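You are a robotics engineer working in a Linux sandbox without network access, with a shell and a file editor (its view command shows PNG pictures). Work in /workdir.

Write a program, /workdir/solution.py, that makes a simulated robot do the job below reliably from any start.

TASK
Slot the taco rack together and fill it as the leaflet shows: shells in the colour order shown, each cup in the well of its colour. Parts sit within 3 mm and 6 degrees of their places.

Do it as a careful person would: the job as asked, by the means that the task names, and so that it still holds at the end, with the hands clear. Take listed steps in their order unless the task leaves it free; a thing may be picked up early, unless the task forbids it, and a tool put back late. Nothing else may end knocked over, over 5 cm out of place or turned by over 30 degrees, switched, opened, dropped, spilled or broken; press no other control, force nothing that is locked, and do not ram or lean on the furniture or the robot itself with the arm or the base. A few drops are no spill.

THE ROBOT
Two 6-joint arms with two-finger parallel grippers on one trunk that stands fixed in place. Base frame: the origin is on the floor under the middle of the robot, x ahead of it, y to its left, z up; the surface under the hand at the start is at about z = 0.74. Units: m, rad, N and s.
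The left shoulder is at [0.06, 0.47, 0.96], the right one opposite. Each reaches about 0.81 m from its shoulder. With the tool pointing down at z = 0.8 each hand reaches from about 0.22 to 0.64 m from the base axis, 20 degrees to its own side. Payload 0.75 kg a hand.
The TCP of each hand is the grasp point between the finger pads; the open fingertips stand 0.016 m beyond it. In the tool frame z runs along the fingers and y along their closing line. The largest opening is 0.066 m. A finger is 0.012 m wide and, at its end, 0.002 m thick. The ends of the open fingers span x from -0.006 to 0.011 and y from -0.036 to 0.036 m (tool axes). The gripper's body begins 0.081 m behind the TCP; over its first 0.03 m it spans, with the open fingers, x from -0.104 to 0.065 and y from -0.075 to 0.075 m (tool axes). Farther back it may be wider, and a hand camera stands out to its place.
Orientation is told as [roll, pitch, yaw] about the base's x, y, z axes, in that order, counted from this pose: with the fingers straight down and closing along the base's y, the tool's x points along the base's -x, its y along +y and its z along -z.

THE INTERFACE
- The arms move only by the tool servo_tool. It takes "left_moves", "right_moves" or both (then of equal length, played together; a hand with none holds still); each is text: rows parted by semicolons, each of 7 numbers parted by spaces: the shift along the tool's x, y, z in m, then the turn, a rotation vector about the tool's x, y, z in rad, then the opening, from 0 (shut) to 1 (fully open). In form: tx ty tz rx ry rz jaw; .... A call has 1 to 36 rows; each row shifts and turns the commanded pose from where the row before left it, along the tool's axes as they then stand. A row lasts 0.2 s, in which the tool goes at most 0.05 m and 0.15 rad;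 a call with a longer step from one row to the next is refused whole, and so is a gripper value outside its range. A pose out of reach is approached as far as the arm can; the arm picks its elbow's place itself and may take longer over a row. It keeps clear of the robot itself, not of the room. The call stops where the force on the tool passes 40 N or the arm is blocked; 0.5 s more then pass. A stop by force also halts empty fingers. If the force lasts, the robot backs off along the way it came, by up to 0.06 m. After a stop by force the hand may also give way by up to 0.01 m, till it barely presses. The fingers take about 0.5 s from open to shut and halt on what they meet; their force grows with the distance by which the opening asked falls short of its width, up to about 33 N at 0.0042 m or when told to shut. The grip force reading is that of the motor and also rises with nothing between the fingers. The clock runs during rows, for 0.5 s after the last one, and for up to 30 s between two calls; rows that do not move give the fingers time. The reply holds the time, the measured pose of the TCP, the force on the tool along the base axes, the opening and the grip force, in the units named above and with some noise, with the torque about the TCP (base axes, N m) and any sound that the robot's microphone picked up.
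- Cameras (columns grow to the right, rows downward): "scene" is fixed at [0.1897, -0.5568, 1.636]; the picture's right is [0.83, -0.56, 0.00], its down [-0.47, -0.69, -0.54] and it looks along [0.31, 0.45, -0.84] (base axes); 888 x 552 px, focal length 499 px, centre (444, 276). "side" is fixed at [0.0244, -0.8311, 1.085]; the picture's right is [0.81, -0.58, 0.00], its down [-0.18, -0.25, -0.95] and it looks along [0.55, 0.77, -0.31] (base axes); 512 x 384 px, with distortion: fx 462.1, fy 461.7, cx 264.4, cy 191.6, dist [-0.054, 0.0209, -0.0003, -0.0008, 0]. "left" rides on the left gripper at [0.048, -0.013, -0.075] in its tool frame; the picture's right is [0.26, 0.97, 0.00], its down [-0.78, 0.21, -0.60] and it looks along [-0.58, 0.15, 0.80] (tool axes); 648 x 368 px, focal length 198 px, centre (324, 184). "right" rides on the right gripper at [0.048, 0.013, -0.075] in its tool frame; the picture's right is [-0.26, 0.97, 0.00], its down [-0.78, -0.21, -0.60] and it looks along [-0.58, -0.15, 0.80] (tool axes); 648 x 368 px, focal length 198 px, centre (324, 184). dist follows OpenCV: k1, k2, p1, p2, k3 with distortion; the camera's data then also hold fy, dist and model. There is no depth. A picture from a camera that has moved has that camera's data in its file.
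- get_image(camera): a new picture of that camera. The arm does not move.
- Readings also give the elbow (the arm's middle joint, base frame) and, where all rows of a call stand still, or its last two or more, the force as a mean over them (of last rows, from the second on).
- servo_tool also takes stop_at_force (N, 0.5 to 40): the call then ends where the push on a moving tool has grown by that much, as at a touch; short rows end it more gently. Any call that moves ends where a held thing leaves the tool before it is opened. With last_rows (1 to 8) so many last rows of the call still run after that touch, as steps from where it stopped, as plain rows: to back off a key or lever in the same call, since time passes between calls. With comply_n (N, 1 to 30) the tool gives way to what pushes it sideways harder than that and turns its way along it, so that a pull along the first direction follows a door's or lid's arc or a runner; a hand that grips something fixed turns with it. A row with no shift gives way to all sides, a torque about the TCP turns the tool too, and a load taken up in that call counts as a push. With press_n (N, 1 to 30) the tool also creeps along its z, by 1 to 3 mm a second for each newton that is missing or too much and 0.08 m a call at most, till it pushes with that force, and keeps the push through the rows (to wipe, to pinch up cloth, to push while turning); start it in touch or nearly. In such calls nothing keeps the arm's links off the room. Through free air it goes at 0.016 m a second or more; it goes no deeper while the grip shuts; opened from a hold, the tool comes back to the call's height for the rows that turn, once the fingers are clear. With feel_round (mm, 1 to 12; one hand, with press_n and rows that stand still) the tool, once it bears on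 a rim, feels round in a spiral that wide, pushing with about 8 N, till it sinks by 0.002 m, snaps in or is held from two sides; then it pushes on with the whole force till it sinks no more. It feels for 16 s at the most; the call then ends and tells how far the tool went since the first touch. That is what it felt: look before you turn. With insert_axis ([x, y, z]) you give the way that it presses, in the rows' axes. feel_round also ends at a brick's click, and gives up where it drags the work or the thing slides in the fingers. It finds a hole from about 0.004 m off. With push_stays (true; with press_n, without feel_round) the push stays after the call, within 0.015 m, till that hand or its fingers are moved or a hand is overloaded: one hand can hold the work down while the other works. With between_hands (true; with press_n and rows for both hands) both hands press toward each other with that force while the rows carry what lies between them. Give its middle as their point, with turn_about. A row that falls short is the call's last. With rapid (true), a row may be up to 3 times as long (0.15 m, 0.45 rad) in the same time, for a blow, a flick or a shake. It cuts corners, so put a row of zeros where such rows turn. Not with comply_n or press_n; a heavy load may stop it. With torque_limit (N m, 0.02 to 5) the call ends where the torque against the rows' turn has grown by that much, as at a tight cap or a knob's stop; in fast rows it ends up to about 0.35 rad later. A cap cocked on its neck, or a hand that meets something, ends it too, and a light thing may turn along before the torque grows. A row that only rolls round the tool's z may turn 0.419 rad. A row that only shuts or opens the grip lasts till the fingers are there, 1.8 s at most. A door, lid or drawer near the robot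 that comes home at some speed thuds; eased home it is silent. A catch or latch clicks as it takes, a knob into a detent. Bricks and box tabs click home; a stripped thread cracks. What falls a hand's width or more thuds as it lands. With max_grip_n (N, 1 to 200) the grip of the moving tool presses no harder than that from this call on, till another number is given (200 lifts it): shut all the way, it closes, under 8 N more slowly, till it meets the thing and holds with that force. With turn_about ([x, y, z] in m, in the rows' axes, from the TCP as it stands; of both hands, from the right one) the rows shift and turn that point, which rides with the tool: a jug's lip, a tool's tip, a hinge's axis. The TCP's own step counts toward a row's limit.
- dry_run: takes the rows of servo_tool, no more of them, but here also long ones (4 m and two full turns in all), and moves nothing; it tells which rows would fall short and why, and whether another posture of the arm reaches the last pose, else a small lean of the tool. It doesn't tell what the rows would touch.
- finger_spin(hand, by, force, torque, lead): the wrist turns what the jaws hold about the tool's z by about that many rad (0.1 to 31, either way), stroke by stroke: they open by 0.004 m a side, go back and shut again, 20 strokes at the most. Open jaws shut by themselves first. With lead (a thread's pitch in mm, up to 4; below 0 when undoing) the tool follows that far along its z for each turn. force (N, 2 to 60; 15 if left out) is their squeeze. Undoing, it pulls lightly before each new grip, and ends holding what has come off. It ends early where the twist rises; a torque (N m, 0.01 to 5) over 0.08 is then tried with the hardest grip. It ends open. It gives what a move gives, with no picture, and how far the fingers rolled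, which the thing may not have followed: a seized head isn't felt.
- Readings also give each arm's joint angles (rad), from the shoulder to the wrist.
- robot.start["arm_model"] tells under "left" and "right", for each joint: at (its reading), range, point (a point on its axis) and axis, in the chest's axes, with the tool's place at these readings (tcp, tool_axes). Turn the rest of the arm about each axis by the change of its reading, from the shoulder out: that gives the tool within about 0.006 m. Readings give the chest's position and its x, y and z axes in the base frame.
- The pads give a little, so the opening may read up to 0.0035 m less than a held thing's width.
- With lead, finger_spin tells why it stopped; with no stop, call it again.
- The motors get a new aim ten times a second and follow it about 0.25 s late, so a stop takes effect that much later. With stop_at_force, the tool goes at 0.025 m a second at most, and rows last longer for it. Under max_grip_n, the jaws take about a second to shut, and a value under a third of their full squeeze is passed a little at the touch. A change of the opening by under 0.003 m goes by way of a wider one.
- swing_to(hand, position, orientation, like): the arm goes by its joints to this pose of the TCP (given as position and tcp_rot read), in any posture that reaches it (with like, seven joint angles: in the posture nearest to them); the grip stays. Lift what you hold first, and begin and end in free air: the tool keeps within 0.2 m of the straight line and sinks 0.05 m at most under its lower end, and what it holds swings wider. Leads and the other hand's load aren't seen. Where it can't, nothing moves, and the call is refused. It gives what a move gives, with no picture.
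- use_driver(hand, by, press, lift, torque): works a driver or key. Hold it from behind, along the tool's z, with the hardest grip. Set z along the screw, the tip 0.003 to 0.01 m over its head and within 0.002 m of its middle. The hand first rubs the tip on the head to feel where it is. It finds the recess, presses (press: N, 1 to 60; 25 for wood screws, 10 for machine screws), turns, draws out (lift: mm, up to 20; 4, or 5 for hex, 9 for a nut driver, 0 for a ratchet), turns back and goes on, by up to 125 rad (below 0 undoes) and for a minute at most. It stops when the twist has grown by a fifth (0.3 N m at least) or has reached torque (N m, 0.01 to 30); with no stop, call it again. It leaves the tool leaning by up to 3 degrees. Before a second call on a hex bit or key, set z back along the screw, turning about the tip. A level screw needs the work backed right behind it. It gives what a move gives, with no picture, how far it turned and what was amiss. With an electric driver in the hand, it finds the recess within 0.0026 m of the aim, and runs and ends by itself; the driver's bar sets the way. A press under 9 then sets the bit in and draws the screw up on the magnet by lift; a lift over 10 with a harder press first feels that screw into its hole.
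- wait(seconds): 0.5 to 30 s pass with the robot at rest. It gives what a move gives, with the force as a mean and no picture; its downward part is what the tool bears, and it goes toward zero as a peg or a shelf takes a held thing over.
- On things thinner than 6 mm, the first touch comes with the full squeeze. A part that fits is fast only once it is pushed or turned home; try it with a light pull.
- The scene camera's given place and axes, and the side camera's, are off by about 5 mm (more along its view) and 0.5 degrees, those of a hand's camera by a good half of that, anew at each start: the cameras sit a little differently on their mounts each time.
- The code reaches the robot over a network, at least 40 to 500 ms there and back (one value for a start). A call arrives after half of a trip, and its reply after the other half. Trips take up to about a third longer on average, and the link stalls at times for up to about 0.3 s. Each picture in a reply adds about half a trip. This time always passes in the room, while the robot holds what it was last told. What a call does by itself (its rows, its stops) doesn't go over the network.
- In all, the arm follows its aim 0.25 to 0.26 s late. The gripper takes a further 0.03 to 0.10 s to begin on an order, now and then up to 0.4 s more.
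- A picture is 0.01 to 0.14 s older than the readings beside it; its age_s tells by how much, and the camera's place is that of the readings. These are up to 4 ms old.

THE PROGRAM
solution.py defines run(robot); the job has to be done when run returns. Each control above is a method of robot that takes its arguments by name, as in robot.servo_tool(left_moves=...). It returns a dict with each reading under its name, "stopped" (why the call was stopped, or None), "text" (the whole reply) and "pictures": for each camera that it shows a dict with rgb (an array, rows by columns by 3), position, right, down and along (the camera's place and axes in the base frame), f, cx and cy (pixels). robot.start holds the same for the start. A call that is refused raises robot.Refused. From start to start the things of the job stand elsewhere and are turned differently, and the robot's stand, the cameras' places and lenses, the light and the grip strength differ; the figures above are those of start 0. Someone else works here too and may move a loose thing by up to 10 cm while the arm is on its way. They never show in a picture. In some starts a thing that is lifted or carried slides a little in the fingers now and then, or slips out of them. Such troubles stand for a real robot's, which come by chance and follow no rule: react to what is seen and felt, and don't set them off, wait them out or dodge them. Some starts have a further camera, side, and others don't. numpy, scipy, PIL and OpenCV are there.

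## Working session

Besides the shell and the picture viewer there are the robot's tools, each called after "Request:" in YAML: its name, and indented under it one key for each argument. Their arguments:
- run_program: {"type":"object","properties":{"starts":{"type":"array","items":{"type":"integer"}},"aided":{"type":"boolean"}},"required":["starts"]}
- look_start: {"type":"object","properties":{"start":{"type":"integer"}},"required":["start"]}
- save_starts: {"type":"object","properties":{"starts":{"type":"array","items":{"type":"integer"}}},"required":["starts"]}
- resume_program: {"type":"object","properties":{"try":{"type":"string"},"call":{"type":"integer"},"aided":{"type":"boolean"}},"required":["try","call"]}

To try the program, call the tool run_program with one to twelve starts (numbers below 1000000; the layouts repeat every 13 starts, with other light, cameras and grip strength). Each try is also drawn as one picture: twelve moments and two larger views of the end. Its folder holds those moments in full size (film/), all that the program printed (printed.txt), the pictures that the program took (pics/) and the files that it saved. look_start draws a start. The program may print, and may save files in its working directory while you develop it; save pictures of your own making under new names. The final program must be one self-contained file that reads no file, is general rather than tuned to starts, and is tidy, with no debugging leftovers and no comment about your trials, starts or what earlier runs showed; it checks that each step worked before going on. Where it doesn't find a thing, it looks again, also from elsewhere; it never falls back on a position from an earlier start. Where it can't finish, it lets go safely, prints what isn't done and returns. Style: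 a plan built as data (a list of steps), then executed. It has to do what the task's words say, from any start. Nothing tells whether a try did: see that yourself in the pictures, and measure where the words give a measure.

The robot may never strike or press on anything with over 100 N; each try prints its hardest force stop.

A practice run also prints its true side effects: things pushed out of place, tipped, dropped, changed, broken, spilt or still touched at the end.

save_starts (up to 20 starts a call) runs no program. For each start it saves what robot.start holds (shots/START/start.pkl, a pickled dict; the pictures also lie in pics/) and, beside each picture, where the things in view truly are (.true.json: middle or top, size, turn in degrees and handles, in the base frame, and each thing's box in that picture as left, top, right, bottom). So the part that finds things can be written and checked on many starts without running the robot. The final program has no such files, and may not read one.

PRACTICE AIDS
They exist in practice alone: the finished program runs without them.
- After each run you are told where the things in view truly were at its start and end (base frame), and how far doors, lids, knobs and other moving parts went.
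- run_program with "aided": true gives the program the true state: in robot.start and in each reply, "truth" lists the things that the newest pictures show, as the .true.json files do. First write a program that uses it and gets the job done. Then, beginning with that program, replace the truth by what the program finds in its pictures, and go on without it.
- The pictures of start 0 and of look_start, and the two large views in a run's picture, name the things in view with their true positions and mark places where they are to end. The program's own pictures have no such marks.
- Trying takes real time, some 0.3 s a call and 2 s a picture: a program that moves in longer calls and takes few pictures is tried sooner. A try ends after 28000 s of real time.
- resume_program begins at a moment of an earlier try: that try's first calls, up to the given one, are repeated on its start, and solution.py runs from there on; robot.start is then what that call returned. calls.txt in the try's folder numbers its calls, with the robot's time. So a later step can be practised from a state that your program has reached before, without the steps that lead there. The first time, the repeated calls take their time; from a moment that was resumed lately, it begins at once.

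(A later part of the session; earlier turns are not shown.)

```bash
cd /workdir/dev && cat src/e_arm.py src/f_things.py
```

```text
# ---------------------------------------------------------------- the arms

SHOULDERS = {'left': np.array([0.06, 0.47, 0.96]), 'right': np.array([0.06, -0.47, 0.96])}
UPPER_ARM, FOREARM, HAND, CRANK = 0.30585, 0.300, 0.1997, 0.1962
JOINT_LOW = np.array([-2.9, -1.7, 0.1, -2.9, 0.15, -2.85])
JOINT_HIGH = np.array([2.9, 1.2, 3.0, 2.9, 2.12, 2.85])
REACH = 0.578
OPEN = 0.066
DOWN = np.diag([-1.0, 1.0, -1.0])
WIND_UP = np.array([5, 14, 8, 6, 6, 6]) * 1e-3
BIAS_LIMITS = np.array([0.015] * 3 + [0.03] * 3)
OFFSET_SIZES = np.array([0.02, 0.015, 0.015, 0.04, 0.04, 0.08])


class Trouble(Exception):
    """Something did not go as it should."""


def links_at(side, joints):
    """The poses of the upper arm, the forearm and the tool, each with z along it."""
    upper = frame(SHOULDERS[side], about(Z, joints[0]) @ about(Y, joints[1] + CRANK))
    fore = upper @ frame(Z * UPPER_ARM, about(Y, joints[2] - CRANK))
    hand = fore @ frame(Z * FOREARM, about(Z, joints[3]) @ about(Y, joints[4]) @ about(Z, joints[5]))
    return upper, fore, hand @ frame(Z * HAND)


def tool_at(side, joints):
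    return links_at(side, joints)[2]


def wrist_of(side, tools):
    return tools[..., :3, 3] - HAND * tools[..., :3, 2] - SHOULDERS[side]


def joints_for(side, tools):
    x, y, z = np.moveaxis(wrist_of(side, tools), -1, 0)
    bend = np.arccos(np.clip((x * x + y * y + z * z - UPPER_ARM ** 2 - FOREARM ** 2) / (2 * UPPER_ARM * FOREARM), -1, 1))
    swing = np.arctan2(y, x)
    lift = np.arctan2(np.hypot(x, y), z) - np.arctan2(FOREARM * np.sin(bend), UPPER_ARM + FOREARM * np.cos(bend))
    hand = about(Y, -lift - bend) @ about(Z, -swing) @ tools[..., :3, :3]
    return np.stack([swing, lift - CRANK, bend + CRANK, np.arctan2(hand[..., 1, 2], hand[..., 0, 2]),
                     np.arccos(np.clip(hand[..., 2, 2], -1, 1)), np.arctan2(hand[..., 2, 1], -hand[..., 2, 0])], -1)


def strain(side, tools, spare=0.0):
    """How awkward poses are for the arm; endless where it can't take them, even with the spare share of its margins."""
    stretch = np.linalg.norm(wrist_of(side, tools), axis=-1)
    costs, near = np.full(stretch.shape, np.inf), stretch < REACH + 0.01 * spare
    joints = joints_for(side, tools[near])
    able = ((joints > JOINT_LOW - 0.07 * spare) & (joints < JOINT_HIGH + 0.07 * spare)).all(-1)
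    roll, pitch, twist = joints[:, 3:].T
    costs[near] = np.where(able, excess(stretch[near], REACH - 0.03, 0.015) + excess(abs(roll), 1.3, 0.5)
                           + excess(abs(pitch - 1.25), 0.6, 0.15) + excess(abs(twist), 1.8, 0.5), np.inf)
    return costs


def within_reach(side, tool):
    """The pose, drawn toward the shoulder as far as the arm's length asks."""
    wrist = wrist_of(side, tool)
    over = norm(wrist[:2]) - np.sqrt(max((REACH - MM) ** 2 - wrist[2] ** 2, 0))
    return frame(np.r_[-unit(wrist[:2]) * max(over, 0), 0]) @ tool


def lag(joints, way):
    """How far each joint's aim must lead it, against weight and friction, when it turns that way."""
    out = UPPER_ARM * np.sin(joints[1] + CRANK) + FOREARM * np.sin(joints[1] + joints[2])
    return (np.array([0, 1.5 - 43 * out, -4, 0, 0, 0]) + way * np.array([2, 2 + 27 * out, 6.7, 3.3, 3, 2])) * 1e-3


def pointing(position, heading, tilt=0.0):
    """A tool pose with the camera behind it, looking along the heading, and the fingers tilted that way."""
    return frame(position, about(Z, heading) @ about(Y, -tilt) @ DOWN)


def twist_and_lean(side, tool):
    """The tool's turn about the vertical, counted round from the arm's bearing, and its lean within that."""
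    rotation = tool[:3, :3] @ DOWN
    wrist = wrist_of(side, tool)
    bearing = np.arctan2(wrist[1], wrist[0])
    twist = bearing + wrap(np.arctan2(rotation[1, 0] - rotation[0, 1], rotation[0, 0] + rotation[1, 1]) - bearing)
    return np.r_[twist, turn_of(about(Z, -twist) @ rotation)]


def shares(count):
    """Shares of a way that start and end gently."""
    return (1 - np.cos(np.pi * np.arange(1, count + 1) / count)) / 2


def line(start, end, pace=0.02):
    """Poses on the straight way between two, with at most about pace metres from one to the next."""
    step = gap(start, end)
    count = int(np.ceil(1.5 * max(norm(step[:3]), 0.3 * norm(step[3:]), 1e-6) / pace))
    return [nudged(start, step * share) for share in shares(count)]


def steady_line(start, end, pace):
    """Poses on the straight way between two, evenly spaced."""
    step = gap(start, end)
    count = int(np.ceil(max(norm(step[:3]), 0.15 * norm(step[3:]), 1e-6) / pace))
    return [nudged(start, step * (index + 1) / count) for index in range(count)]


def route(side, start, end, pace=0.03):
    """Poses on a way that stays within reach and unwinds the wrist; what is upright at both ends stays so."""
    ends = np.array([np.r_[(wrist_of(side, tool) + SHOULDERS[side])[:2], tool[2, 3], twist_and_lean(side, tool)]
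                     for tool in (start, end)])
    step = ends[1] - ends[0]
    length = max(norm(step[:3]), norm(end[:3, 3] - start[:3, 3]), 0.3 * norm(step[3:]), 1e-6)
    poses = []
    for share in shares(int(np.ceil(1.5 * length / pace))):
        x, y, z, twist, *lean = ends[0] + step * share
        rotation = about(Z, twist) @ turn(lean) @ DOWN
        poses.append(within_reach(side, frame((x + HAND * rotation[0, 2], y + HAND * rotation[1, 2], z), rotation)))
    return poses


def drawn_mount(side):
    s = 1 if side == 'left' else -1
    return camera_pose({'position': (0.0482, -0.0126 * s, -0.0745), 'right': (0.2560 * s, 0.9667, 0),
                        'down': (-0.7757, 0.2053 * s, -0.5968), 'along': (-0.5769, 0.1528 * s, 0.8024)})


class Arm:
    """One arm with its camera. Poses are true ones: the offsets of the joints' readings are allowed for."""

    def __init__(self, robot, side):
        self.robot, self.side, self.sign = robot, side, 1 if side == 'left' else -1
        self.offsets, self.bias, self.way = np.zeros(6), np.zeros(6), np.zeros(6)
        self.mount, self.gain, self.jaw = drawn_mount(side), None, 1.0
        self.lens = Picture(robot.start['pictures'][side], SAME)
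        self.read(robot.start)
        self.lose_track()

    def read(self, reply):
        roll, pitch, yaw = reply[self.side + '_tcp_rot']
        self.reading = frame(reply[self.side + '_position'], about(Z, yaw) @ about(Y, pitch) @ about(X, roll) @ DOWN)
        self.joints = joints_for(self.side, self.reading)
        self.width, self.angles = reply[self.side + '_width'], list(reply[self.side + '_joint angles'])

    def lose_track(self):
        """Go on from the measured pose, where the robot's commanded pose isn't known."""
        self.aim, self.goal, self.passed, self.on_track = self.reading, self.pose, self.joints, False

    def regain_track(self):
        """Make the commanded pose known again, by a swing on the spot in free air."""
        aim = tool_at(self.side, self.joints + lag(self.joints, 0))
        orientation = Rotation.from_matrix(aim[:3, :3] @ DOWN).as_euler('xyz')
        self.read(self.robot.swing_to(hand=self.side, position=aim[:3, 3].tolist(), orientation=orientation.tolist(),
                                      like=self.angles))
        self.aim, self.goal, self.bias, self.on_track = aim, self.pose, np.zeros(6), True

    @property
    def pose(self):
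        return tool_at(self.side, self.joints + self.offsets)

    @property
    def bodies(self):
        upper, fore, tool = links_at(self.side, self.joints + self.offsets)
        return [(LINK, upper), (LINK, fore)] + hand_bodies(self.width, tool)

    def send(self, aims):
        """Command the poses, one a row, and take the readings after them."""
        rows, last = [], self.aim
        for aim in aims:
            step = gap(last, aim)
            count = int(np.ceil(max(norm(step[:3]) / 0.048, norm(step[3:]) / 0.145, 1e-9)))
            for _ in range(count):
                local = (step.reshape(2, 3) @ last[:3, :3]).ravel() / count
                last = nudged(last, step / count)
                rows.append((' '.join(f'{value:.6f}' for value in (*local, self.jaw)), last))
        for first in range(0, len(rows), 36):
            texts, poses = zip(*rows[first:first + 36])
            reply = self.robot.servo_tool(**{self.side + '_moves': ';'.join(texts)})
            self.read(reply)
            self.aim = poses[-1]
            if reply['stopped'] or 'out of reach' in reply['text']:
                self.lose_track()
                raise Trouble(f'the {self.side} arm stopped: {reply["stopped"] or "out of reach"}')

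    def follow(self, poses):
        """Go through the poses, leading each joint by its lag."""
        if np.isinf(strain(self.side, np.array(poses), spare=1)).any():
            raise Trouble(f'the {self.side} arm cannot reach there')
        aims = []
        for pose in poses:
            wanted = joints_for(self.side, nudged(pose, self.bias)) - self.offsets
            moves = abs(wanted - self.passed) > 1.5e-3
            self.way = np.where(moves, np.sign(wanted - self.passed), self.way)
            self.passed = np.where(moves, wanted, self.passed)
            aims.append(tool_at(self.side, wanted + lag(wanted, self.way)))
        self.goal = poses[-1]
        self.send(aims)

    def shift(self, pose, pace=0.02):
        self.follow(line(self.goal, pose, pace))

    def settle(self, pose, tolerance, tries=5):
        """Bring the hand within the tolerance of a pose in free air, each joint set to carry on downward."""
        joints = joints_for(self.side, pose)
        wind_up = WIND_UP * np.where(joints_for(self.side, raised(pose, -0.01)) - joints < -1.5e-3, -1, 1)
        run_in = [tool_at(self.side, joints - wind_up * share) for share in (1, 1, 0.6, 0.3, 0.1, 0)]
        for attempt in range(tries):
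            self.follow(line(self.goal, run_in[0], 0.012)[:-1] + run_in)
            miss = gap(self.pose, pose)
            if max(norm(miss[:3] * (1, 1, 0.4)), norm(miss[3:] * (0.05, 0.05, 0.12))) < tolerance * (1 + attempt / 5):
                return
            self.bias = np.clip(self.bias + (0.8 if attempt == 0 else 0.55) * miss, -BIAS_LIMITS, BIAS_LIMITS)

    def relax(self):
        """Stop pushing sideways on what the hand touches, and press down on it only lightly."""
        pose = raised(self.pose, -1.5 * MM)
        self.passed = joints_for(self.side, nudged(pose, self.bias)) - self.offsets
        self.follow([pose])

    def set_jaws(self, width, wait=True):
        self.jaw = float(np.clip(width / OPEN, 0, 1))
        if wait:
            self.send([self.aim] * 2)

    def view_from(self, tool):
        return View(tool @ self.mount, self.lens.f, self.lens.centre, self.lens.size, pair(FINGERS, OPEN, tool))

    def look(self):
        reply = self.robot.get_image(camera=self.side)
        data, camera = reply['pictures'][self.side], self.pose @ self.mount
        fingers = pair(FINGERS, self.width, self.pose)
        if self.gain is None:
            self.gain = Picture(data, camera, blockers=fingers).table_gain()
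        return Picture(data, camera, self.gain, fingers)

    def wobble(self, pose, scale=1.0):
        """How far a pose that this hand's camera sees may be off through the hand's own pose."""
        return freedom(pose, self.pose, [0.7 * MM] * 3 + [0.25 * DEG] * 3) * scale


def find_mount(side, pictures, widths):
    """Where a camera truly sits on its hand, from the fingers in its pictures; also the share of edges that agree."""
    drawn_at, rng, fits = drawn_mount(side), np.random.default_rng(0), []
    for picture in pictures:
        picture.pose, picture.blockers = drawn_at, []
    wide = freedom(SAME, drawn_at, [2.5 * MM] * 3 + [0.25 * DEG] * 3)
    for attempt in range(16):
        picture, edges = pictures[attempt % len(pictures)], pair(FINGER_EDGES, widths[attempt % len(pictures)])
        if attempt < 2:
            rough = search(picture, edges, SAME, wide, rng=rng, reaches=(8, 7, 6, 5, 4, 3, 2, 2))
        else:
            rough = search(picture, edges, nudged(SAME, wide @ rng.standard_normal(6)), wide / 2, rng=rng)
        pose, slack, supports = SAME, wide, []
        for picture, width in zip(pictures, widths):
            fit = refine(picture, pair(FINGER_EDGES, width), pose, slack, rough)
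            pose, rough, slack = fit.pose, fit.pose, np.linalg.cholesky(fit.spread)
            supports.append(fit.support)
        fits.append((inverse(pose) @ drawn_at, np.mean(supports)))
        if fits[-1][1] > 0.8:
            break
    return max(fits, key=lambda fit: fit[1])


def find_offsets(sightings, board):
    """The offsets of both arms' joint readings, the board's pose, and the misfit of each sighting of it.

    A sighting holds the side, the joint readings and the board's pose in the tool frame.
    """
    def unpack(values):
        offsets = dict(zip(SHOULDERS, values[:12].reshape(2, 6) * OFFSET_SIZES))
        return offsets, nudged(board, np.r_[values[12:14] * 12 * MM, 0, 0, 0, values[14] * 2 * DEG])

    def misfits(values):
        offsets, pose = unpack(values)
        return np.array([gap(tool_at(side, joints + offsets[side]), pose @ inverse(seen))
                         for side, joints, seen in sightings]) / ([0.6 * MM] * 3 + [0.2 * DEG] * 3)

    values = least_squares(lambda v: np.r_[misfits(v).ravel(), v], np.zeros(15), loss='soft_l1').x
    return (*unpack(values), np.sqrt((misfits(values) ** 2).mean(1)))


# ---------------------------------------------------------------- the things, and how each is held and set in

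TIP = np.array([3, 0, 14.5]) * MM
STANDING = frame(Z * TABLE)
WALL_LEAN = np.arctan(0.13)
HALF_TURNS = flat(0, 0, 0, np.array([0, np.pi]))

# tool: where the hand goes to take the thing; held: where it is once the thing has settled between the pads
Grips = namedtuple('Grips', 'tool held cost')
# way: poses of a part in its seat's frame; gate: the height that it must have sunk below at their end
Stage = namedtuple('Stage', 'way gate')


@dataclass(eq=False)
class Kind:
    name: str
    shape: Shape
    key: tuple  # a colour, and a point that shows it
    twins: np.ndarray  # the turns that leave it looking the same
    grips: Grips = None
    jaws: float = OPEN  # the opening to take it with
    release: float = OPEN  # the opening to let it go with
    widths: tuple = (0, 0)  # between which the opening reads while it is held
    hover: np.ndarray = None  # where it is lined up, in its seat's frame
    stages: tuple = ()
    stands: bool = False  # whether it may be put down on the table

    def __post_init__(self):
        self.points = spread_over(self.shape, max(0.015, self.shape.radius / 8))
        self.sole = self.shape.corners[self.shape.corners[:, 2] < 0.1 * MM]
        self.middle = (self.shape.corners.min(0) + self.shape.corners.max(0)) / 2


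@dataclass(eq=False)
class Seat:
    name: str
    kind: Kind
    place: np.ndarray  # in the board's frame


class Thing:
    """A thing whose place is told in the frame of its bearer: another thing, an arm, or (None) the room."""

    def __init__(self, kind, place=frame((9, 0, TABLE)), bearer=None):
        self.kind, self.place, self.bearer, self.lost = kind, place, bearer, bearer is None

    @property
    def pose(self):
        return self.place if self.bearer is None else self.bearer.pose @ self.place

    @property
    def body(self):
        return self.kind.shape, self.pose

    @property
    def root(self):
        return self.bearer.root if isinstance(self.bearer, Thing) else self

    def put(self, pose, bearer):
        self.place, self.bearer = pose if bearer is None else inverse(bearer.pose) @ pose, bearer


def level(pose):
    return flat(*pose[:2, 3], TABLE, yaw_of(pose))


def pinch(point, tilt, lean=0.0, heading=0.0):
    """The tool's pose with its fingertips at a point, closing across the heading and leaning to its left."""
    return frame(point, about(Z, heading) @ about(X, -lean)) @ pointing((0, 0, 0), 0, tilt) @ frame(-TIP)


def way_out(tool):
    """The steepest direction in which the fingers slide off what is between them."""
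    return unit(Z - tool[2, 1] * tool[:3, 1])


def collect(choices):
    return Grips(*map(np.array, zip(*choices)))


def plate_grips():
    return collect((pinch((0, 0, 0.026), tilt * DEG),) * 2 + (((tilt - 10) / 30) ** 2,) for tilt in range(-20, 41, 10))


def cup_grips():
    return collect((pointing((0, 0, 0.033), 0, tilt * DEG),) * 2 + (((tilt - 10) / 25) ** 2,) for tilt in range(0, 41, 10))


def shell_grips():
    """Pinches on one wall. A hand that leans more than the wall tips the shell its own way as it shuts."""
    choices = []
    for wall, (x, z), tilt, extra in itertools.product((1, -1), ((0, 0.048), (-0.02, 0.044), (-0.038, 0.036)),
                                                       (0, 15, 30, 45, 58), (0, 10, 20)):
        point = (x, wall * (8.7 * MM + 0.13 * z), z)
        choices.append((pinch(point, tilt * DEG, wall * (WALL_LEAN + extra * DEG)), pinch(point, tilt * DEG, wall * WALL_LEAN),
                        (x / 0.025) ** 2 + ((tilt - 15) / 30) ** 2 + (extra / 8) ** 2))
    return collect(choices)


def board_pinches():
    """(tool, opening, cost) of the pinches on the web between the wells and on the walls round them."""
    walls = [(0.1285, 0, 0, 0.050, 0.5)]
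    for side in (1, -1):
        walls += [(0.1613, 0.035 * side, np.pi / 2, 0.040, 1), (0.1285, 0.066 * side, 0, 0.038, 1)]
    for (x, y, heading, jaws, cost), flip, tilt in itertools.product(walls, (0, np.pi), np.array([-15, 0, 15, 33]) * DEG):
        point = carry(flat(x, y, 9 * MM + 5 * MM * abs(np.sin(tilt)), heading + flip), X * 3 * MM * np.tan(tilt))
        yield pinch(point, tilt, heading=heading + flip), jaws, cost + (tilt / 0.5) ** 2


def over(height, across=0.0, lean=0.0):
    """A pose near a seat, in mm and degrees."""
    return frame((0, across * MM, height * MM), about(X, -lean * DEG))


def shell_kind(tone):
    return Kind(f'{tone} shell', make_shell(tone), (tone, (0, 0, 0.03)), HALF_TURNS, shell_grips(), 0.020, 0.008, (-1, 0.008),
                over(38), (Stage([over(9)], 0.014), Stage([over(-3)], 2.2 * MM)), stands=True)


def cup_kind(tone):
    return Kind(f'{tone} cup', make_cup(tone), (tone, (0, 0, 0.035)), flat(0, 0, 0, np.arange(24) * 15 * DEG), cup_grips(),
                OPEN, 0.064, (0.044, 0.060), over(16), (Stage([over(-4)], 3.5 * MM),), stands=True)


BOARD_KIND = Kind('board', BOARD, ('red', (*WELLS['red'], 0.015)), SAME[None])
HOLDER_KIND = Kind('holder', HOLDER, ('orange', (0, -0.0175, 0.04)), SAME[None])
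LEAFLET_KIND = Kind('leaflet', LEAFLET, ('paper', (0.066, 0, 0.13)), SAME[None])
# A foot comes down leaning, with one edge in its slot, and is pushed to the slot's far side before it is set upright.
FOOT_KIND = Kind('cross foot', FOOT, ('orange', (0, 0, 0.02)), HALF_TURNS, plate_grips(), 0.022, 0.018, (0.002, 0.008),
                 over(14, -1.8, 4), (Stage([over(4, -1.8, 4), over(3, 3.2, 4), over(0, 1.5), over(-5)], 3 * MM),))
RAIL_KIND = Kind('notched rail', RAIL, ('teal', (0, 0, 0.01)), HALF_TURNS, plate_grips(), 0.022, 0.018, (0.002, 0.008),
                 over(42), (Stage([over(23)], 0.030), Stage([over(5)], 0.011), Stage([over(-4)], 2.2 * MM)))
YELLOW_SHELL, PURPLE_SHELL = shell_kind('yellow'), shell_kind('purple')
RED_CUP, GREEN_CUP = cup_kind('red'), cup_kind('green')
BOARD_PINCHES = list(board_pinches())

HOLDER_STOCK = [(FOOT_KIND, -0.0525), (FOOT_KIND, -0.0175), (RAIL_KIND, 0.0175), (RAIL_KIND, 0.0525)]
LOOSE_STOCK = [YELLOW_SHELL, YELLOW_SHELL, PURPLE_SHELL, PURPLE_SHELL, RED_CUP, GREEN_CUP]

# The leaflet's steps, as places in the board's frame. Bays count from the end without wells.
SEATS = [
    Seat('the outer cross foot', FOOT_KIND, flat(SLOTS[0], 0, 0.011, np.pi / 2)),
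    Seat('the inner cross foot', FOOT_KIND, flat(SLOTS[1], 0, 0.011, np.pi / 2)),
    Seat('the first rail', RAIL_KIND, flat(-0.036, -0.0304, 0.018, 0)),
    Seat('the second rail', RAIL_KIND, flat(-0.036, 0.0304, 0.018, 0)),
    Seat('a yellow shell in bay 1', YELLOW_SHELL, flat(-0.111, 0, 0.032, np.pi / 2)),
    Seat('a yellow shell in bay 3', YELLOW_SHELL, flat(-0.011, 0, 0.032, np.pi / 2)),
    Seat('a purple shell in bay 2', PURPLE_SHELL, flat(-0.061, 0, 0.032, np.pi / 2)),
    Seat('a purple shell in bay 4', PURPLE_SHELL, flat(0.039, 0, 0.032, np.pi / 2)),
    Seat('the red cup', RED_CUP, flat(*WELLS['red'], 0.009, 0)),
    Seat('the green cup', GREEN_CUP, flat(*WELLS['green'], 0.009, 0)),
]


def misplacement(kind, place, seat_place):
    """How far a part's middle is from its seat's, and by what angle it is turned from it."""
    off = inverse(seat_place) @ place
    angle = lean_of(off) if len(kind.twins) > 2 else min(norm(turn_of((off @ twin)[:3, :3])) for twin in kind.twins)
    return norm(carry(off, kind.middle) - kind.middle), angle
```

```bash
cd /workdir/dev && cat src/g_plan.py
```

```text
# ---------------------------------------------------------------- planning

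PALM_FLOOR = (Shape(prism(oblong(2, 3), TABLE, TABLE + 0.03)), SAME)
PARKING_COST = 5.0
REGRIP_COST = 3.0
HAUL_STEPS = 14
SIGHT_ANGLE = 12 * DEG

Choice = namedtuple('Choice', 'cost side grip tool')
Haul = namedtuple('Haul', 'cost way side pinch steps in_the_way')


def crowding(room, least, ample):
    return np.where(room < least, np.inf, 4 * excess(ample, room, ample - least))


def nearness(tools, jaws, bodies):
    """The cost of how near the hand comes to the bodies at tool poses."""
    return (crowding(clearance(carry(tools, finger_points(jaws)), bodies), 0, 6 * MM)
            + crowding(clearance(carry(tools, PALM_POINTS), [*bodies, PALM_FLOOR]), 6 * MM, 22 * MM))


def awkwardness(side, tools, jaws=OPEN, bodies=()):
    """The cost of working at tool poses: the arm's strain there and just above, and the hand's nearness to the bodies."""
    costs = strain(side, tools)
    able = np.isfinite(costs)
    costs[able] += strain(side, raised(tools[able], 0.05)) / 3
    if bodies:
        costs[able] += nearness(tools[able], jaws, bodies)
    return costs


def taking(side, kind, poses, bodies=()):
    """The cost of taking a thing at poses, for each twin and grip."""
    tools = poses[..., None, None, :, :] @ (kind.twins[:, None] @ kind.grips.tool)
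    return awkwardness(side, tools, kind.jaws, bodies) + kind.grips.cost


def leaving(side, kind, poses, bodies=(), neighbours=()):
    """The least cost of leaving a thing at poses, for each grip; neighbours are bodies in the thing's own frame."""
    helds, index = np.unique(kind.grips.held, axis=0, return_inverse=True)
    grips = kind.twins[:, None] @ helds
    costs = awkwardness(side, poses[..., None, None, :, :] @ grips, kind.release, bodies)
    if neighbours:
        costs += nearness(STANDING @ grips, kind.release, [(shape, STANDING @ place) for shape, place in neighbours])
    return costs.min(-2)[..., index.ravel()]


def best_carry(kind, start, end, bodies):
    """The arm and the grip that best take a thing from one pose to another."""
    choices = []
    for side in SHOULDERS:
        costs = taking(side, kind, start, bodies) + leaving(side, kind, end, bodies)
        twin, grip = np.unravel_index(costs.argmin(), costs.shape)
        choices.append(Choice(costs.min(), side, grip, kind.twins[twin] @ kind.grips.tool[grip]))
    return min(choices, key=lambda choice: choice.cost)


def best_stopover(kind, start, end, spots, bodies, reserved):
    """(cost, spot) of the best place on the table to put a thing down on its way; it may change hands there."""
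    poses = flat(*spots.T[..., None], TABLE, np.arange(0, 2 * np.pi / len(kind.twins), 15 * DEG)).reshape(-1, 4, 4)
    poses = poses[clearance(carry(poses, kind.points), [*bodies[len(FURNITURE):], *reserved]) > 0.035]
    first, second = np.full((2, len(poses)), np.inf)
    for side in SHOULDERS:
        first = np.minimum(first, (taking(side, kind, start, bodies).min(0) + leaving(side, kind, poses)).min(-1))
        second = np.minimum(second, (taking(side, kind, poses).min(-2) + leaving(side, kind, end, bodies)).min(-1))
    ways = 5 * np.linalg.norm(poses[:, :3, 3] - start[:3, 3], axis=1)
    best = np.inf, None
    for index in np.argsort(first + second + ways)[:60]:
        if first[index] + second[index] + ways[index] >= best[0]:
            break
        cost = (best_carry(kind, start, poses[index], bodies).cost + ways[index]
                + max(second[index], min(taking(side, kind, poses[index], bodies).min() for side in SHOULDERS)))
        best = min(best, (cost, poses[index]), key=lambda option: option[0])
    return best


def building_effort(stations, seats, things):
    """The cost of filling the seats with the board at each station; the worse of two like parts counts."""
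    total = np.zeros(len(stations))
    fetch = {(thing, side): taking(side, thing.kind, thing.pose).min(0) for thing in things for side in SHOULDERS}
    for seat in seats:
        able = np.isfinite(total)
        rack = [(other.kind.shape, inverse(seat.place) @ other.place) for other in SEATS[:SEATS.index(seat)]]
        setting = {side: leaving(side, seat.kind, stations[able] @ seat.place, neighbours=rack) for side in SHOULDERS}
        costs = np.max([np.min([(fetch[thing, side] + setting[side]).min(-1) for side in SHOULDERS], 0)
                        for thing in things if thing.kind is seat.kind], 0)
        if seat.kind.stands:
            least = min(fetch[thing, side].min() for thing in things if thing.kind is seat.kind for side in SHOULDERS)
            relayed = np.min([(setting[side] + seat.kind.grips.cost).min(-1) for side in SHOULDERS], 0)
            costs = np.minimum(costs, relayed + PARKING_COST + 2 + min(least, 20))
        total[able] += costs
    return total


def room_round_board(poses, points):
    """How far the points stay from the board's outline, for each pose of the board."""
    return (abs(carry(inverse(poses), points)[..., :2]) - np.array(BOARD_SIZE[:2]) / 2).max(-1).min(-1)


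def board_ways(start, stations, rng):
    """Curved ways of the board to stations, and their costs: short ones on which it trails its wells are best."""
    handle = X * WELLS['red'][0]
    first, last = carry(start, handle), carry(stations, [handle])
    bend = (first + last) / 2 + rng.normal(0, 0.06, last.shape) * (1, 1, 0)
    t = np.linspace(0, 1, HAUL_STEPS + 1)[:, None]
    points = (1 - t) ** 2 * first + 2 * t * (1 - t) * bend + t ** 2 * last
    yaws = yaw_of(start) + wrap(yaw_of(stations) - yaw_of(start))[:, None] * t.T ** rng.uniform(1, 2, (len(stations), 1))
    ways = frame(points, about(Z, yaws)) @ frame(-handle)
    skids = (inverse(ways[:, :-1]) @ ways[:, 1:])[..., 1, 3] - 0.06 * np.diff(yaws)
    return ways, 12 * np.linalg.norm(np.diff(points, axis=1), axis=2).sum(1) + 20 * abs(skids).sum(1)


def first_pull(way, bodies):
    """(cost, side, pinch, steps) of the first pull, of the fewest easy ones that take the board along a way."""
    options = list(itertools.product(SHOULDERS, BOARD_PINCHES))
    costs = np.array([awkwardness(side, way @ tool, jaws, bodies) + cost for side, (tool, jaws, cost) in options])
    rest, first = np.zeros(len(way)), None
    for start in range(len(way) - 2, -1, -1):
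        pulls = np.maximum.accumulate(costs[:, start:], axis=1)[:, 1:] / 2 + REGRIP_COST + rest[start + 1:]
        rest[start], first = pulls.min(), np.unravel_index(pulls.argmin(), pulls.shape)
    return (rest[0], *options[first[0]], first[1] + 1)


def plan_haul(board, seats, parts, fixed, seed):
    """The best way to slide the board to where the arms can fill it; None if it is best left where it is."""
    rng = np.random.default_rng(seed)
    loose = [thing for thing in parts if thing.bearer is None and thing.kind.stands]
    barriers = [carry(thing.pose, thing.kind.points) for thing in fixed + parts if thing not in loose and thing.root is not board]
    barriers = [points[points[:, 2] < TABLE + 0.06] for points in barriers]
    barriers.append(at_height(grid((TABLE_FRONT, TABLE_FRONT + MM), (-0.5, 0.5), 0.01), TABLE))
    start = level(board.pose)
    spots = np.vstack([grid((0.26, 0.49), (-0.18, 0.19), 0.025), start[:2, 3] + grid((-0.03, 0.04), (-0.03, 0.04), 0.03)])
    stations = flat(*spots.T[..., None], TABLE, yaw_of(start) + np.arange(-170, 171, 10) * DEG).reshape(-1, 4, 4)
    for points in barriers:
        stations = stations[room_round_board(stations, points) > 0.02]
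    efforts = building_effort(stations, seats, parts)
    chosen = np.tile(np.argsort(efforts + 2 * abs(wrap(yaw_of(stations) - yaw_of(start))))[:250], 10)
    ways, costs = board_ways(start, stations[chosen], rng)
    costs += efforts[chosen]
    for points in barriers:
        rooms = room_round_board(ways, points)
        costs += crowding(rooms - np.minimum(rooms[:, :1] - 0.025, 0), 0.015, 0.025).max(1)
    swept = np.zeros((len(loose), len(ways)), bool)
    for row, thing in zip(swept, loose):
        rooms = room_round_board(ways, carry(thing.pose, thing.kind.points))
        row[:] = rooms.min(1) < np.minimum(rooms[:, 0] - 3 * MM, 0.02)
    costs += PARKING_COST * swept.sum(0)
    best, to_beat = None, building_effort(start[None], seats, parts)[0] - 2
    for index in np.argsort(costs)[:120]:
        if costs[index] + REGRIP_COST >= to_beat:
            break
        in_the_way = list(itertools.compress(loose, swept[:, index]))
        bodies = FURNITURE + [thing.body for thing in fixed + parts if thing not in in_the_way and thing.root is not board]
        cost, *pull = first_pull(ways[index], bodies)
        if costs[index] + cost < to_beat:
            to_beat = costs[index] + cost
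            best = Haul(to_beat, ways[index], *pull, in_the_way)
    return best


def viewpoints(arm, target, distances=(0.2, 0.24, 0.29), twists=(0,)):
    """Tool poses from which the hand's camera sees a point just over the fingertips."""
    away = target - SHOULDERS[arm.side]
    sight = about(Y, -SIGHT_ANGLE) @ Z
    return np.array([pointing(target, np.arctan2(away[1], away[0]) + swing * DEG, (90 - elevation) * DEG - SIGHT_ANGLE)
                     @ frame(rotation=about(Z, twist * DEG)) @ frame(-arm.mount[:3, 3] - distance * sight)
                     for swing, elevation, distance, twist
                     in itertools.product(range(-60, 61, 20), (22, 32, 45, 60), distances, twists)])


def doubt(view, shape, pose, slack, others):
    """How far (in mm, squared) a shape's ends might still be off once it is fitted to the view."""
    marks = visible_marks(view, [(shape, SAME)], pose, others, pitch=6.0)
    slopes = leverage(view, marks, pose)[marks.outline] @ slack if len(marks.point) else np.zeros((0, slack.shape[1]))
    scaled = slack * np.repeat([1, shape.radius], 3)[:, None] / MM
    return np.trace(scaled @ np.linalg.inv(slopes.T @ slopes + np.eye(slack.shape[1])) @ scaled.T)


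def hand_points(width):
    return np.vstack([finger_points(width), PALM_POINTS])


def clear_way(side, start, end, points, bodies, margin=0.022):
    """The lowest way between two tool poses that keeps the points, which ride with the tool, clear; or None."""
    for height in np.arange(min(start[2, 3], end[2, 3]), TABLE + 0.36, 0.02):
        ends = [within_reach(side, raised(pose, height - pose[2, 3])) if height > pose[2, 3] else pose for pose in (start, end)]
        middle = route(side, *ends)
        way = line(start, ends[0], 0.03) + middle + line(ends[1], end, 0.025)
        if (clearance(carry(np.array([ends[0]] + middle), points), bodies).min() > margin
                and np.isfinite(strain(side, np.array(way), spare=1)).all()):
            return way
    return None
```

```bash
cd /workdir/dev && cat src/h_bench.py
```

```text
# ---------------------------------------------------------------- knowing the table and moving over it

REGION = grid((0.17, 0.86), (-0.62, 0.5), 6 * MM)
PARKS = [(0.22, 0.42, 1.0), (0.24, 0.17, 1.04)]
SURE, LIKELY = 0.55, 0.38
ROUGHLY = np.array([7 * MM, 7 * MM, 0, 0, 0, 3 * DEG])
NEARLY = np.array([2 * MM, 2 * MM, 0, 0, 0, 0.8 * DEG])


class Bench:
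    """The arms and the things, with the means to look at them and to move among them."""

    def __init__(self, robot):
        self.robot = robot
        self.arms = {side: Arm(robot, side) for side in SHOULDERS}
        self.board, self.holder, self.leaflet = Thing(BOARD_KIND), Thing(HOLDER_KIND), Thing(LEAFLET_KIND)
        self.parts = [Thing(kind, frame((0, y, 6 * MM)), self.holder) for kind, y in HOLDER_STOCK]
        self.parts += [Thing(kind) for kind in LOOSE_STOCK]
        self.things = [self.board, self.holder, self.leaflet] + self.parts
        self.scene_pose = camera_pose(robot.start['pictures']['scene'])
        self.scene, self.decoys = None, []

    def other(self, arm):
        return next(other for other in self.arms.values() if other is not arm)

    def load(self, arm):
        return next((thing for thing in self.parts if thing.bearer is arm), None)

    def bodies(self, *without):
        return [thing.body for thing in self.things if thing not in without]

    def group(self, root):
        """The things that rest on a thing, with itself."""
        return [thing for thing in self.things if thing.root is root]

    def outline(self, root):
        return [(thing.kind.shape, inverse(root.pose) @ thing.pose) for thing in self.group(root) if len(thing.kind.shape.tone)]

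    # ------------------------------------------------------------ moving

    def way_to(self, arm, goal, bodies=()):
        load, points = self.load(arm), hand_points(max(arm.width, arm.jaw * OPEN))
        if load:
            points = np.vstack([points, carry(load.place, load.kind.points)])
        unsure = any(thing.lost for thing in self.things)
        floor = [(PALM_FLOOR[0], raised(SAME, 0.05))] if unsure else []
        bodies = [*FURNITURE, *floor, *self.bodies(load), *bodies]
        return clear_way(arm.side, arm.goal, goal, points, bodies), points

    def in_the_way(self, other, poses, points):
        return clearance(carry(np.array(poses), points), other.bodies).min() < 0.02

    def travel(self, arm, goal, then=()):
        """Take a hand to a pose through free air; the other arm makes room for that, and for the poses after it."""
        way, points = self.way_to(arm, goal)
        if way is None:
            raise Trouble(f'the {arm.side} arm has no clear way')
        other = self.other(arm)
        if self.in_the_way(other, [*way[len(way) // 2:], *then], points) and not self.load(other):
            self.park(other)
        arm.follow(way)

    def park(self, arm, spot=PARKS[0]):
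        goal = pointing(np.multiply(spot, (1, arm.sign, 1)), 0)
        if norm(gap(arm.goal, goal)) > 0.01:
            arm.follow(self.way_to(arm, goal)[0] or route(arm.side, arm.goal, goal))
        if not arm.on_track:
            arm.regain_track()

    def clear_viewpoints(self, arm, tools, bodies=()):
        """(cost, tool) of those viewpoints that the arm can take with room to spare, the easiest first."""
        bodies = [*FURNITURE, *self.bodies(), *bodies]
        costs = strain(arm.side, tools) + 4 * np.linalg.norm(tools[:, :3, 3] - arm.goal[:3, 3], axis=1)
        able = np.isfinite(costs)
        costs[able] += crowding(clearance(carry(tools[able], hand_points(OPEN)), bodies), 0.025, 0.045)
        return [(costs[index], tools[index]) for index in np.argsort(costs) if np.isfinite(costs[index])]

    def watch(self, arm, thing, pose, bodies=()):
        """Put a hand where its camera best sees a thing at a pose, and the board; tells whether there is such a place."""
        others = [*self.bodies(thing, self.board), *self.other(arm).bodies]
        slack = freedom(pose, pose, [2 * MM, 1 * MM, 2 * MM, 1 * DEG, 2 * DEG, 0.5 * DEG])
        tools = np.array([*viewpoints(arm, carry(pose, thing.kind.middle)), arm.goal])
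        options = []
        for cost, tool in self.clear_viewpoints(arm, tools, [*bodies, *self.other(arm).bodies])[:50]:
            view = arm.view_from(tool)
            doubts = (doubt(view, thing.kind.shape, pose, slack, others)
                      + doubt(view, BOARD, self.board.pose, arm.wobble(self.board.pose, 2), [*others, (thing.kind.shape, pose)]))
            options.append((cost + 6 * doubts, tool))
        for _, tool in sorted(options, key=lambda option: option[0])[:8]:
            arm.set_jaws(OPEN, wait=False)
            way, points = self.way_to(arm, tool)
            if way and not self.in_the_way(self.other(arm), way, points):
                arm.follow(way)
                return True
        return False

    # ------------------------------------------------------------ finding things

    def overview(self, data=None):
        data = data or self.robot.get_image(camera='scene')['pictures']['scene']
        arms = [body for arm in self.arms.values() for body in arm.bodies]
        self.scene = Picture(data, self.scene_pose, Picture(data, self.scene_pose, blockers=arms).table_gain(), arms)
        return self.scene

    def candidates(self, picture, thing, region=REGION):
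        """(merit, pose) of the places where a picture may show a thing that stands on the table."""
        kind = thing.kind
        others = [other.body for other in self.things if not other.root.lost and other.root is not thing]
        yaws = (-0.5, 0.5) if thing is self.leaflet else (0, 2 * np.pi / len(kind.twins))
        found = spot(picture, self.outline(thing), [(STANDING, yaws)], kind.key, region, others, 5 if kind.stands else 3)
        if kind.stands:
            ring = at_height(circle(0.038), 0.03)
            found = [(merit * (1 - lookup(picture.tone('wood'), picture.project(carry(pose, ring))).mean()), pose)
                     for merit, pose in found]
        return [(merit, level(pose)) for merit, pose in found]

    def vacant(self, thing, pose):
        """Whether a thing could stand at a pose: no other is known there, and it was not looked for there in vain."""
        middle = carry(pose, [thing.kind.middle[:2].tolist() + [0.01]])
        known = [other.body for other in self.things if not other.root.lost and other.root is not thing]
        return (clearance(middle, known) > 5 * MM
                and not any(kind is thing.kind and norm(place[:2, 3] - pose[:2, 3]) < 0.03 for kind, place in self.decoys))

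    def outlooks(self):
        """Pictures of the table, from ever more places."""
        for park in PARKS:
            for arm in self.arms.values():
                self.park(arm, park)
            yield self.overview()
        for arm in self.arms.values():
            self.park(arm)
        for arm, (x, y, heading) in itertools.product(self.arms.values(), ((0.42, 0.36, 0), (0.33, 0.14, -0.6))):
            if not self.load(arm):
                arm.set_jaws(OPEN, wait=False)
                self.travel(arm, pointing((x, y * arm.sign, 0.98), heading * arm.sign, 40 * DEG))
                yield arm.look()

    def survey(self):
        """Find all the things whose places are not known."""
        seen = {thing.kind: [] for thing in self.things if thing.lost}
        if not seen:
            return
        for count, picture in enumerate(self.outlooks()):
            for kind, found in seen.items():
                missing = [thing for thing in self.things if thing.lost and thing.kind is kind]
                if missing:
                    found += self.candidates(picture, missing[0])
                for thing in missing:
                    merit, pose = max((place for place in found if self.vacant(thing, place[1])),
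                                      key=lambda place: place[0], default=(0, None))
                    if merit > (LIKELY if count else SURE):
                        thing.place, thing.lost = pose, False
            if not any(thing.lost for thing in self.things):
                return
        raise Trouble('not found: ' + ', '.join(thing.kind.name for thing in self.things if thing.lost))

    def fit_near(self, arm, picture, thing, guess, sizes, wobble=1.0):
        """(merit, fit) of a standing thing, with all that rests on it, near a guess in a hand's picture."""
        parts, others = self.outline(thing), self.bodies(*self.group(thing)) + self.other(arm).bodies
        slack = np.c_[freedom(guess, guess, sizes), arm.wobble(guess, wobble)]
        fit = locate(picture, parts, guess, slack, others)
        return np.sqrt(fit.support * likeness(picture, parts, fit.pose, others)), fit

    def sight(self, arm, picture, thing, sizes, wobble=1.0):
        """Place a standing thing by a hand's picture, which is searched if the thing isn't where it was."""
        last = level(thing.pose)
        merit, fit = self.fit_near(arm, picture, thing, last, sizes, wobble)
        if merit < SURE:
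            nearby = REGION[np.linalg.norm(REGION - carry(last, thing.kind.key[1])[:2], axis=1) < 0.15]
            guesses = [pose for _, pose in self.candidates(picture, thing, nearby) if self.vacant(thing, pose)]
            fits = [self.fit_near(arm, picture, thing, guess, ROUGHLY, wobble) for guess in guesses]
            merit, fit = max([(merit, fit), *fits], key=lambda option: option[0])
        if merit < LIKELY:
            thing.lost = True
            raise Trouble(f'the {thing.kind.name} is not where it was')
        thing.place = fit.pose
        return gap(last, fit.pose)

    # ------------------------------------------------------------ measuring

    def anchor(self, arm, picture):
        """Place the board by a hand's picture, where that shows enough of it."""
        board, others = level(self.board.pose), self.bodies(self.board) + self.other(arm).bodies
        fit = locate(picture, [(BOARD, SAME)], board, np.c_[freedom(board, board, NEARLY), arm.wobble(board, 1.5)], others)
        if fit.support > 0.55 and fit.count > 25:
            self.board.place = fit.pose
            return True
        return False

    def pictures_of_rack(self, arms):
        """A picture from each hand, placed so that all agree on the board as the last one sees it."""
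        pictures = []
        for arm in arms:
            picture = arm.look()
            if not self.anchor(arm, picture) and arm is not arms[-1]:
                if norm(self.sight(arm, picture, self.board, ROUGHLY)[:2]) > 0.01:
                    raise Trouble('the board has been moved')
            picture.blockers += self.other(arm).bodies
            pictures.append((picture, inverse(self.board.pose) @ picture.pose))
        for picture, place in pictures:
            picture.pose = self.board.pose @ place
        return [picture for picture, _ in pictures]

    def measure(self, thing, pictures, slack):
        """Place a part by pictures, the most telling first; returns how well it fits that one."""
        parts, others, best = [(thing.kind.shape, SAME)], self.bodies(thing), (-1, None)
        for widening in (1, 3):
            fit = locate(pictures[0], parts, thing.pose, slack * widening, others)
            best = max(best, (fit.support if fit.count > 15 else 0, fit), key=lambda option: option[0])
            if best[0] > 0.65:
                break
        support, fit = best
        if support > LIKELY:
            for picture in pictures[1:]:
                fit = refine(picture, parts, fit.pose, np.linalg.cholesky(fit.spread), others=others, reaches=(3, 2, 2, 1.5))
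            thing.put(fit.pose, thing.bearer)
        return support

    # ------------------------------------------------------------ calibration

    def calibration_views(self, arm):
        """Five poses that show the board, as unlike in their joint angles as can be had with ease."""
        tools = np.vstack([viewpoints(arm, carry(self.board.pose, (x, 0, BOARD_TOP)), (0.22, 0.28), (-30, 0, 30))
                           for x in (-0.08, 0.08)])
        tools = tools[carry(tools, hand_points(OPEN))[..., 2].min(1) > TABLE + 0.085]
        costs, tools = map(np.array, zip(*self.clear_viewpoints(arm, tools)))
        joints, chosen = joints_for(arm.side, tools) * (3, 2, 2, 1, 1.5, 0.7), [costs.argmin()]
        while len(chosen) < 5:
            chosen.append((np.linalg.norm(joints[:, None] - joints[chosen], axis=2).min(1) - 0.15 * costs).argmax())
        return tools[chosen[:1] + sorted(chosen[1:], key=lambda index: joints[index, 5])]

    def calibrate_camera(self, arm):
        self.travel(arm, pointing((0.26, 0.33 * arm.sign, 0.90), -0.9 * arm.sign))
        pictures, widths = [], []
        for width in (OPEN / 2, OPEN):
            arm.set_jaws(width)
            pictures.append(arm.look())
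            widths.append(arm.width)
        arm.mount = find_mount(arm.side, pictures, widths)[0]

    def calibrate(self):
        """Find how the cameras sit and how far the joints' readings are off, from pictures of the board."""
        seen_from_afar, sightings = self.board.pose, []
        for arm in self.arms.values():
            self.calibrate_camera(arm)
            for count, tool in enumerate(self.calibration_views(arm)):
                self.travel(arm, tool)
                board = self.board.pose
                self.sight(arm, arm.look(), self.board, ROUGHLY, wobble=(10, 6, 4, 3, 3)[count])
                sightings.append((arm.side, arm.joints, inverse(arm.pose) @ self.board.pose))
                offsets, self.board.place, misfits = find_offsets(sightings, level(board))
                for each in self.arms.values():
                    each.offsets, each.goal = offsets[each.side], tool_at(each.side, joints_for(each.side, each.goal)
                                                                          + offsets[each.side] - each.offsets)
            self.park(arm)
        if np.sort(misfits)[-2] > 3:
            raise Trouble('the views of the board disagree')
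        board, picture = self.board.pose, self.overview()
        slack = freedom(board, self.scene_pose, [8 * MM, 8 * MM, 15 * MM] + [0.7 * DEG] * 3)
        fits = [refine(picture, [(BOARD, SAME)], board, slack, start) for start in
                (seen_from_afar, search(picture, [(BOARD, SAME)], board, slack))]
        self.scene_pose = board @ inverse(max(fits, key=lambda fit: fit.count).pose) @ self.scene_pose
        for thing in self.things:
            thing.lost = thing.bearer is None and thing is not self.board
```

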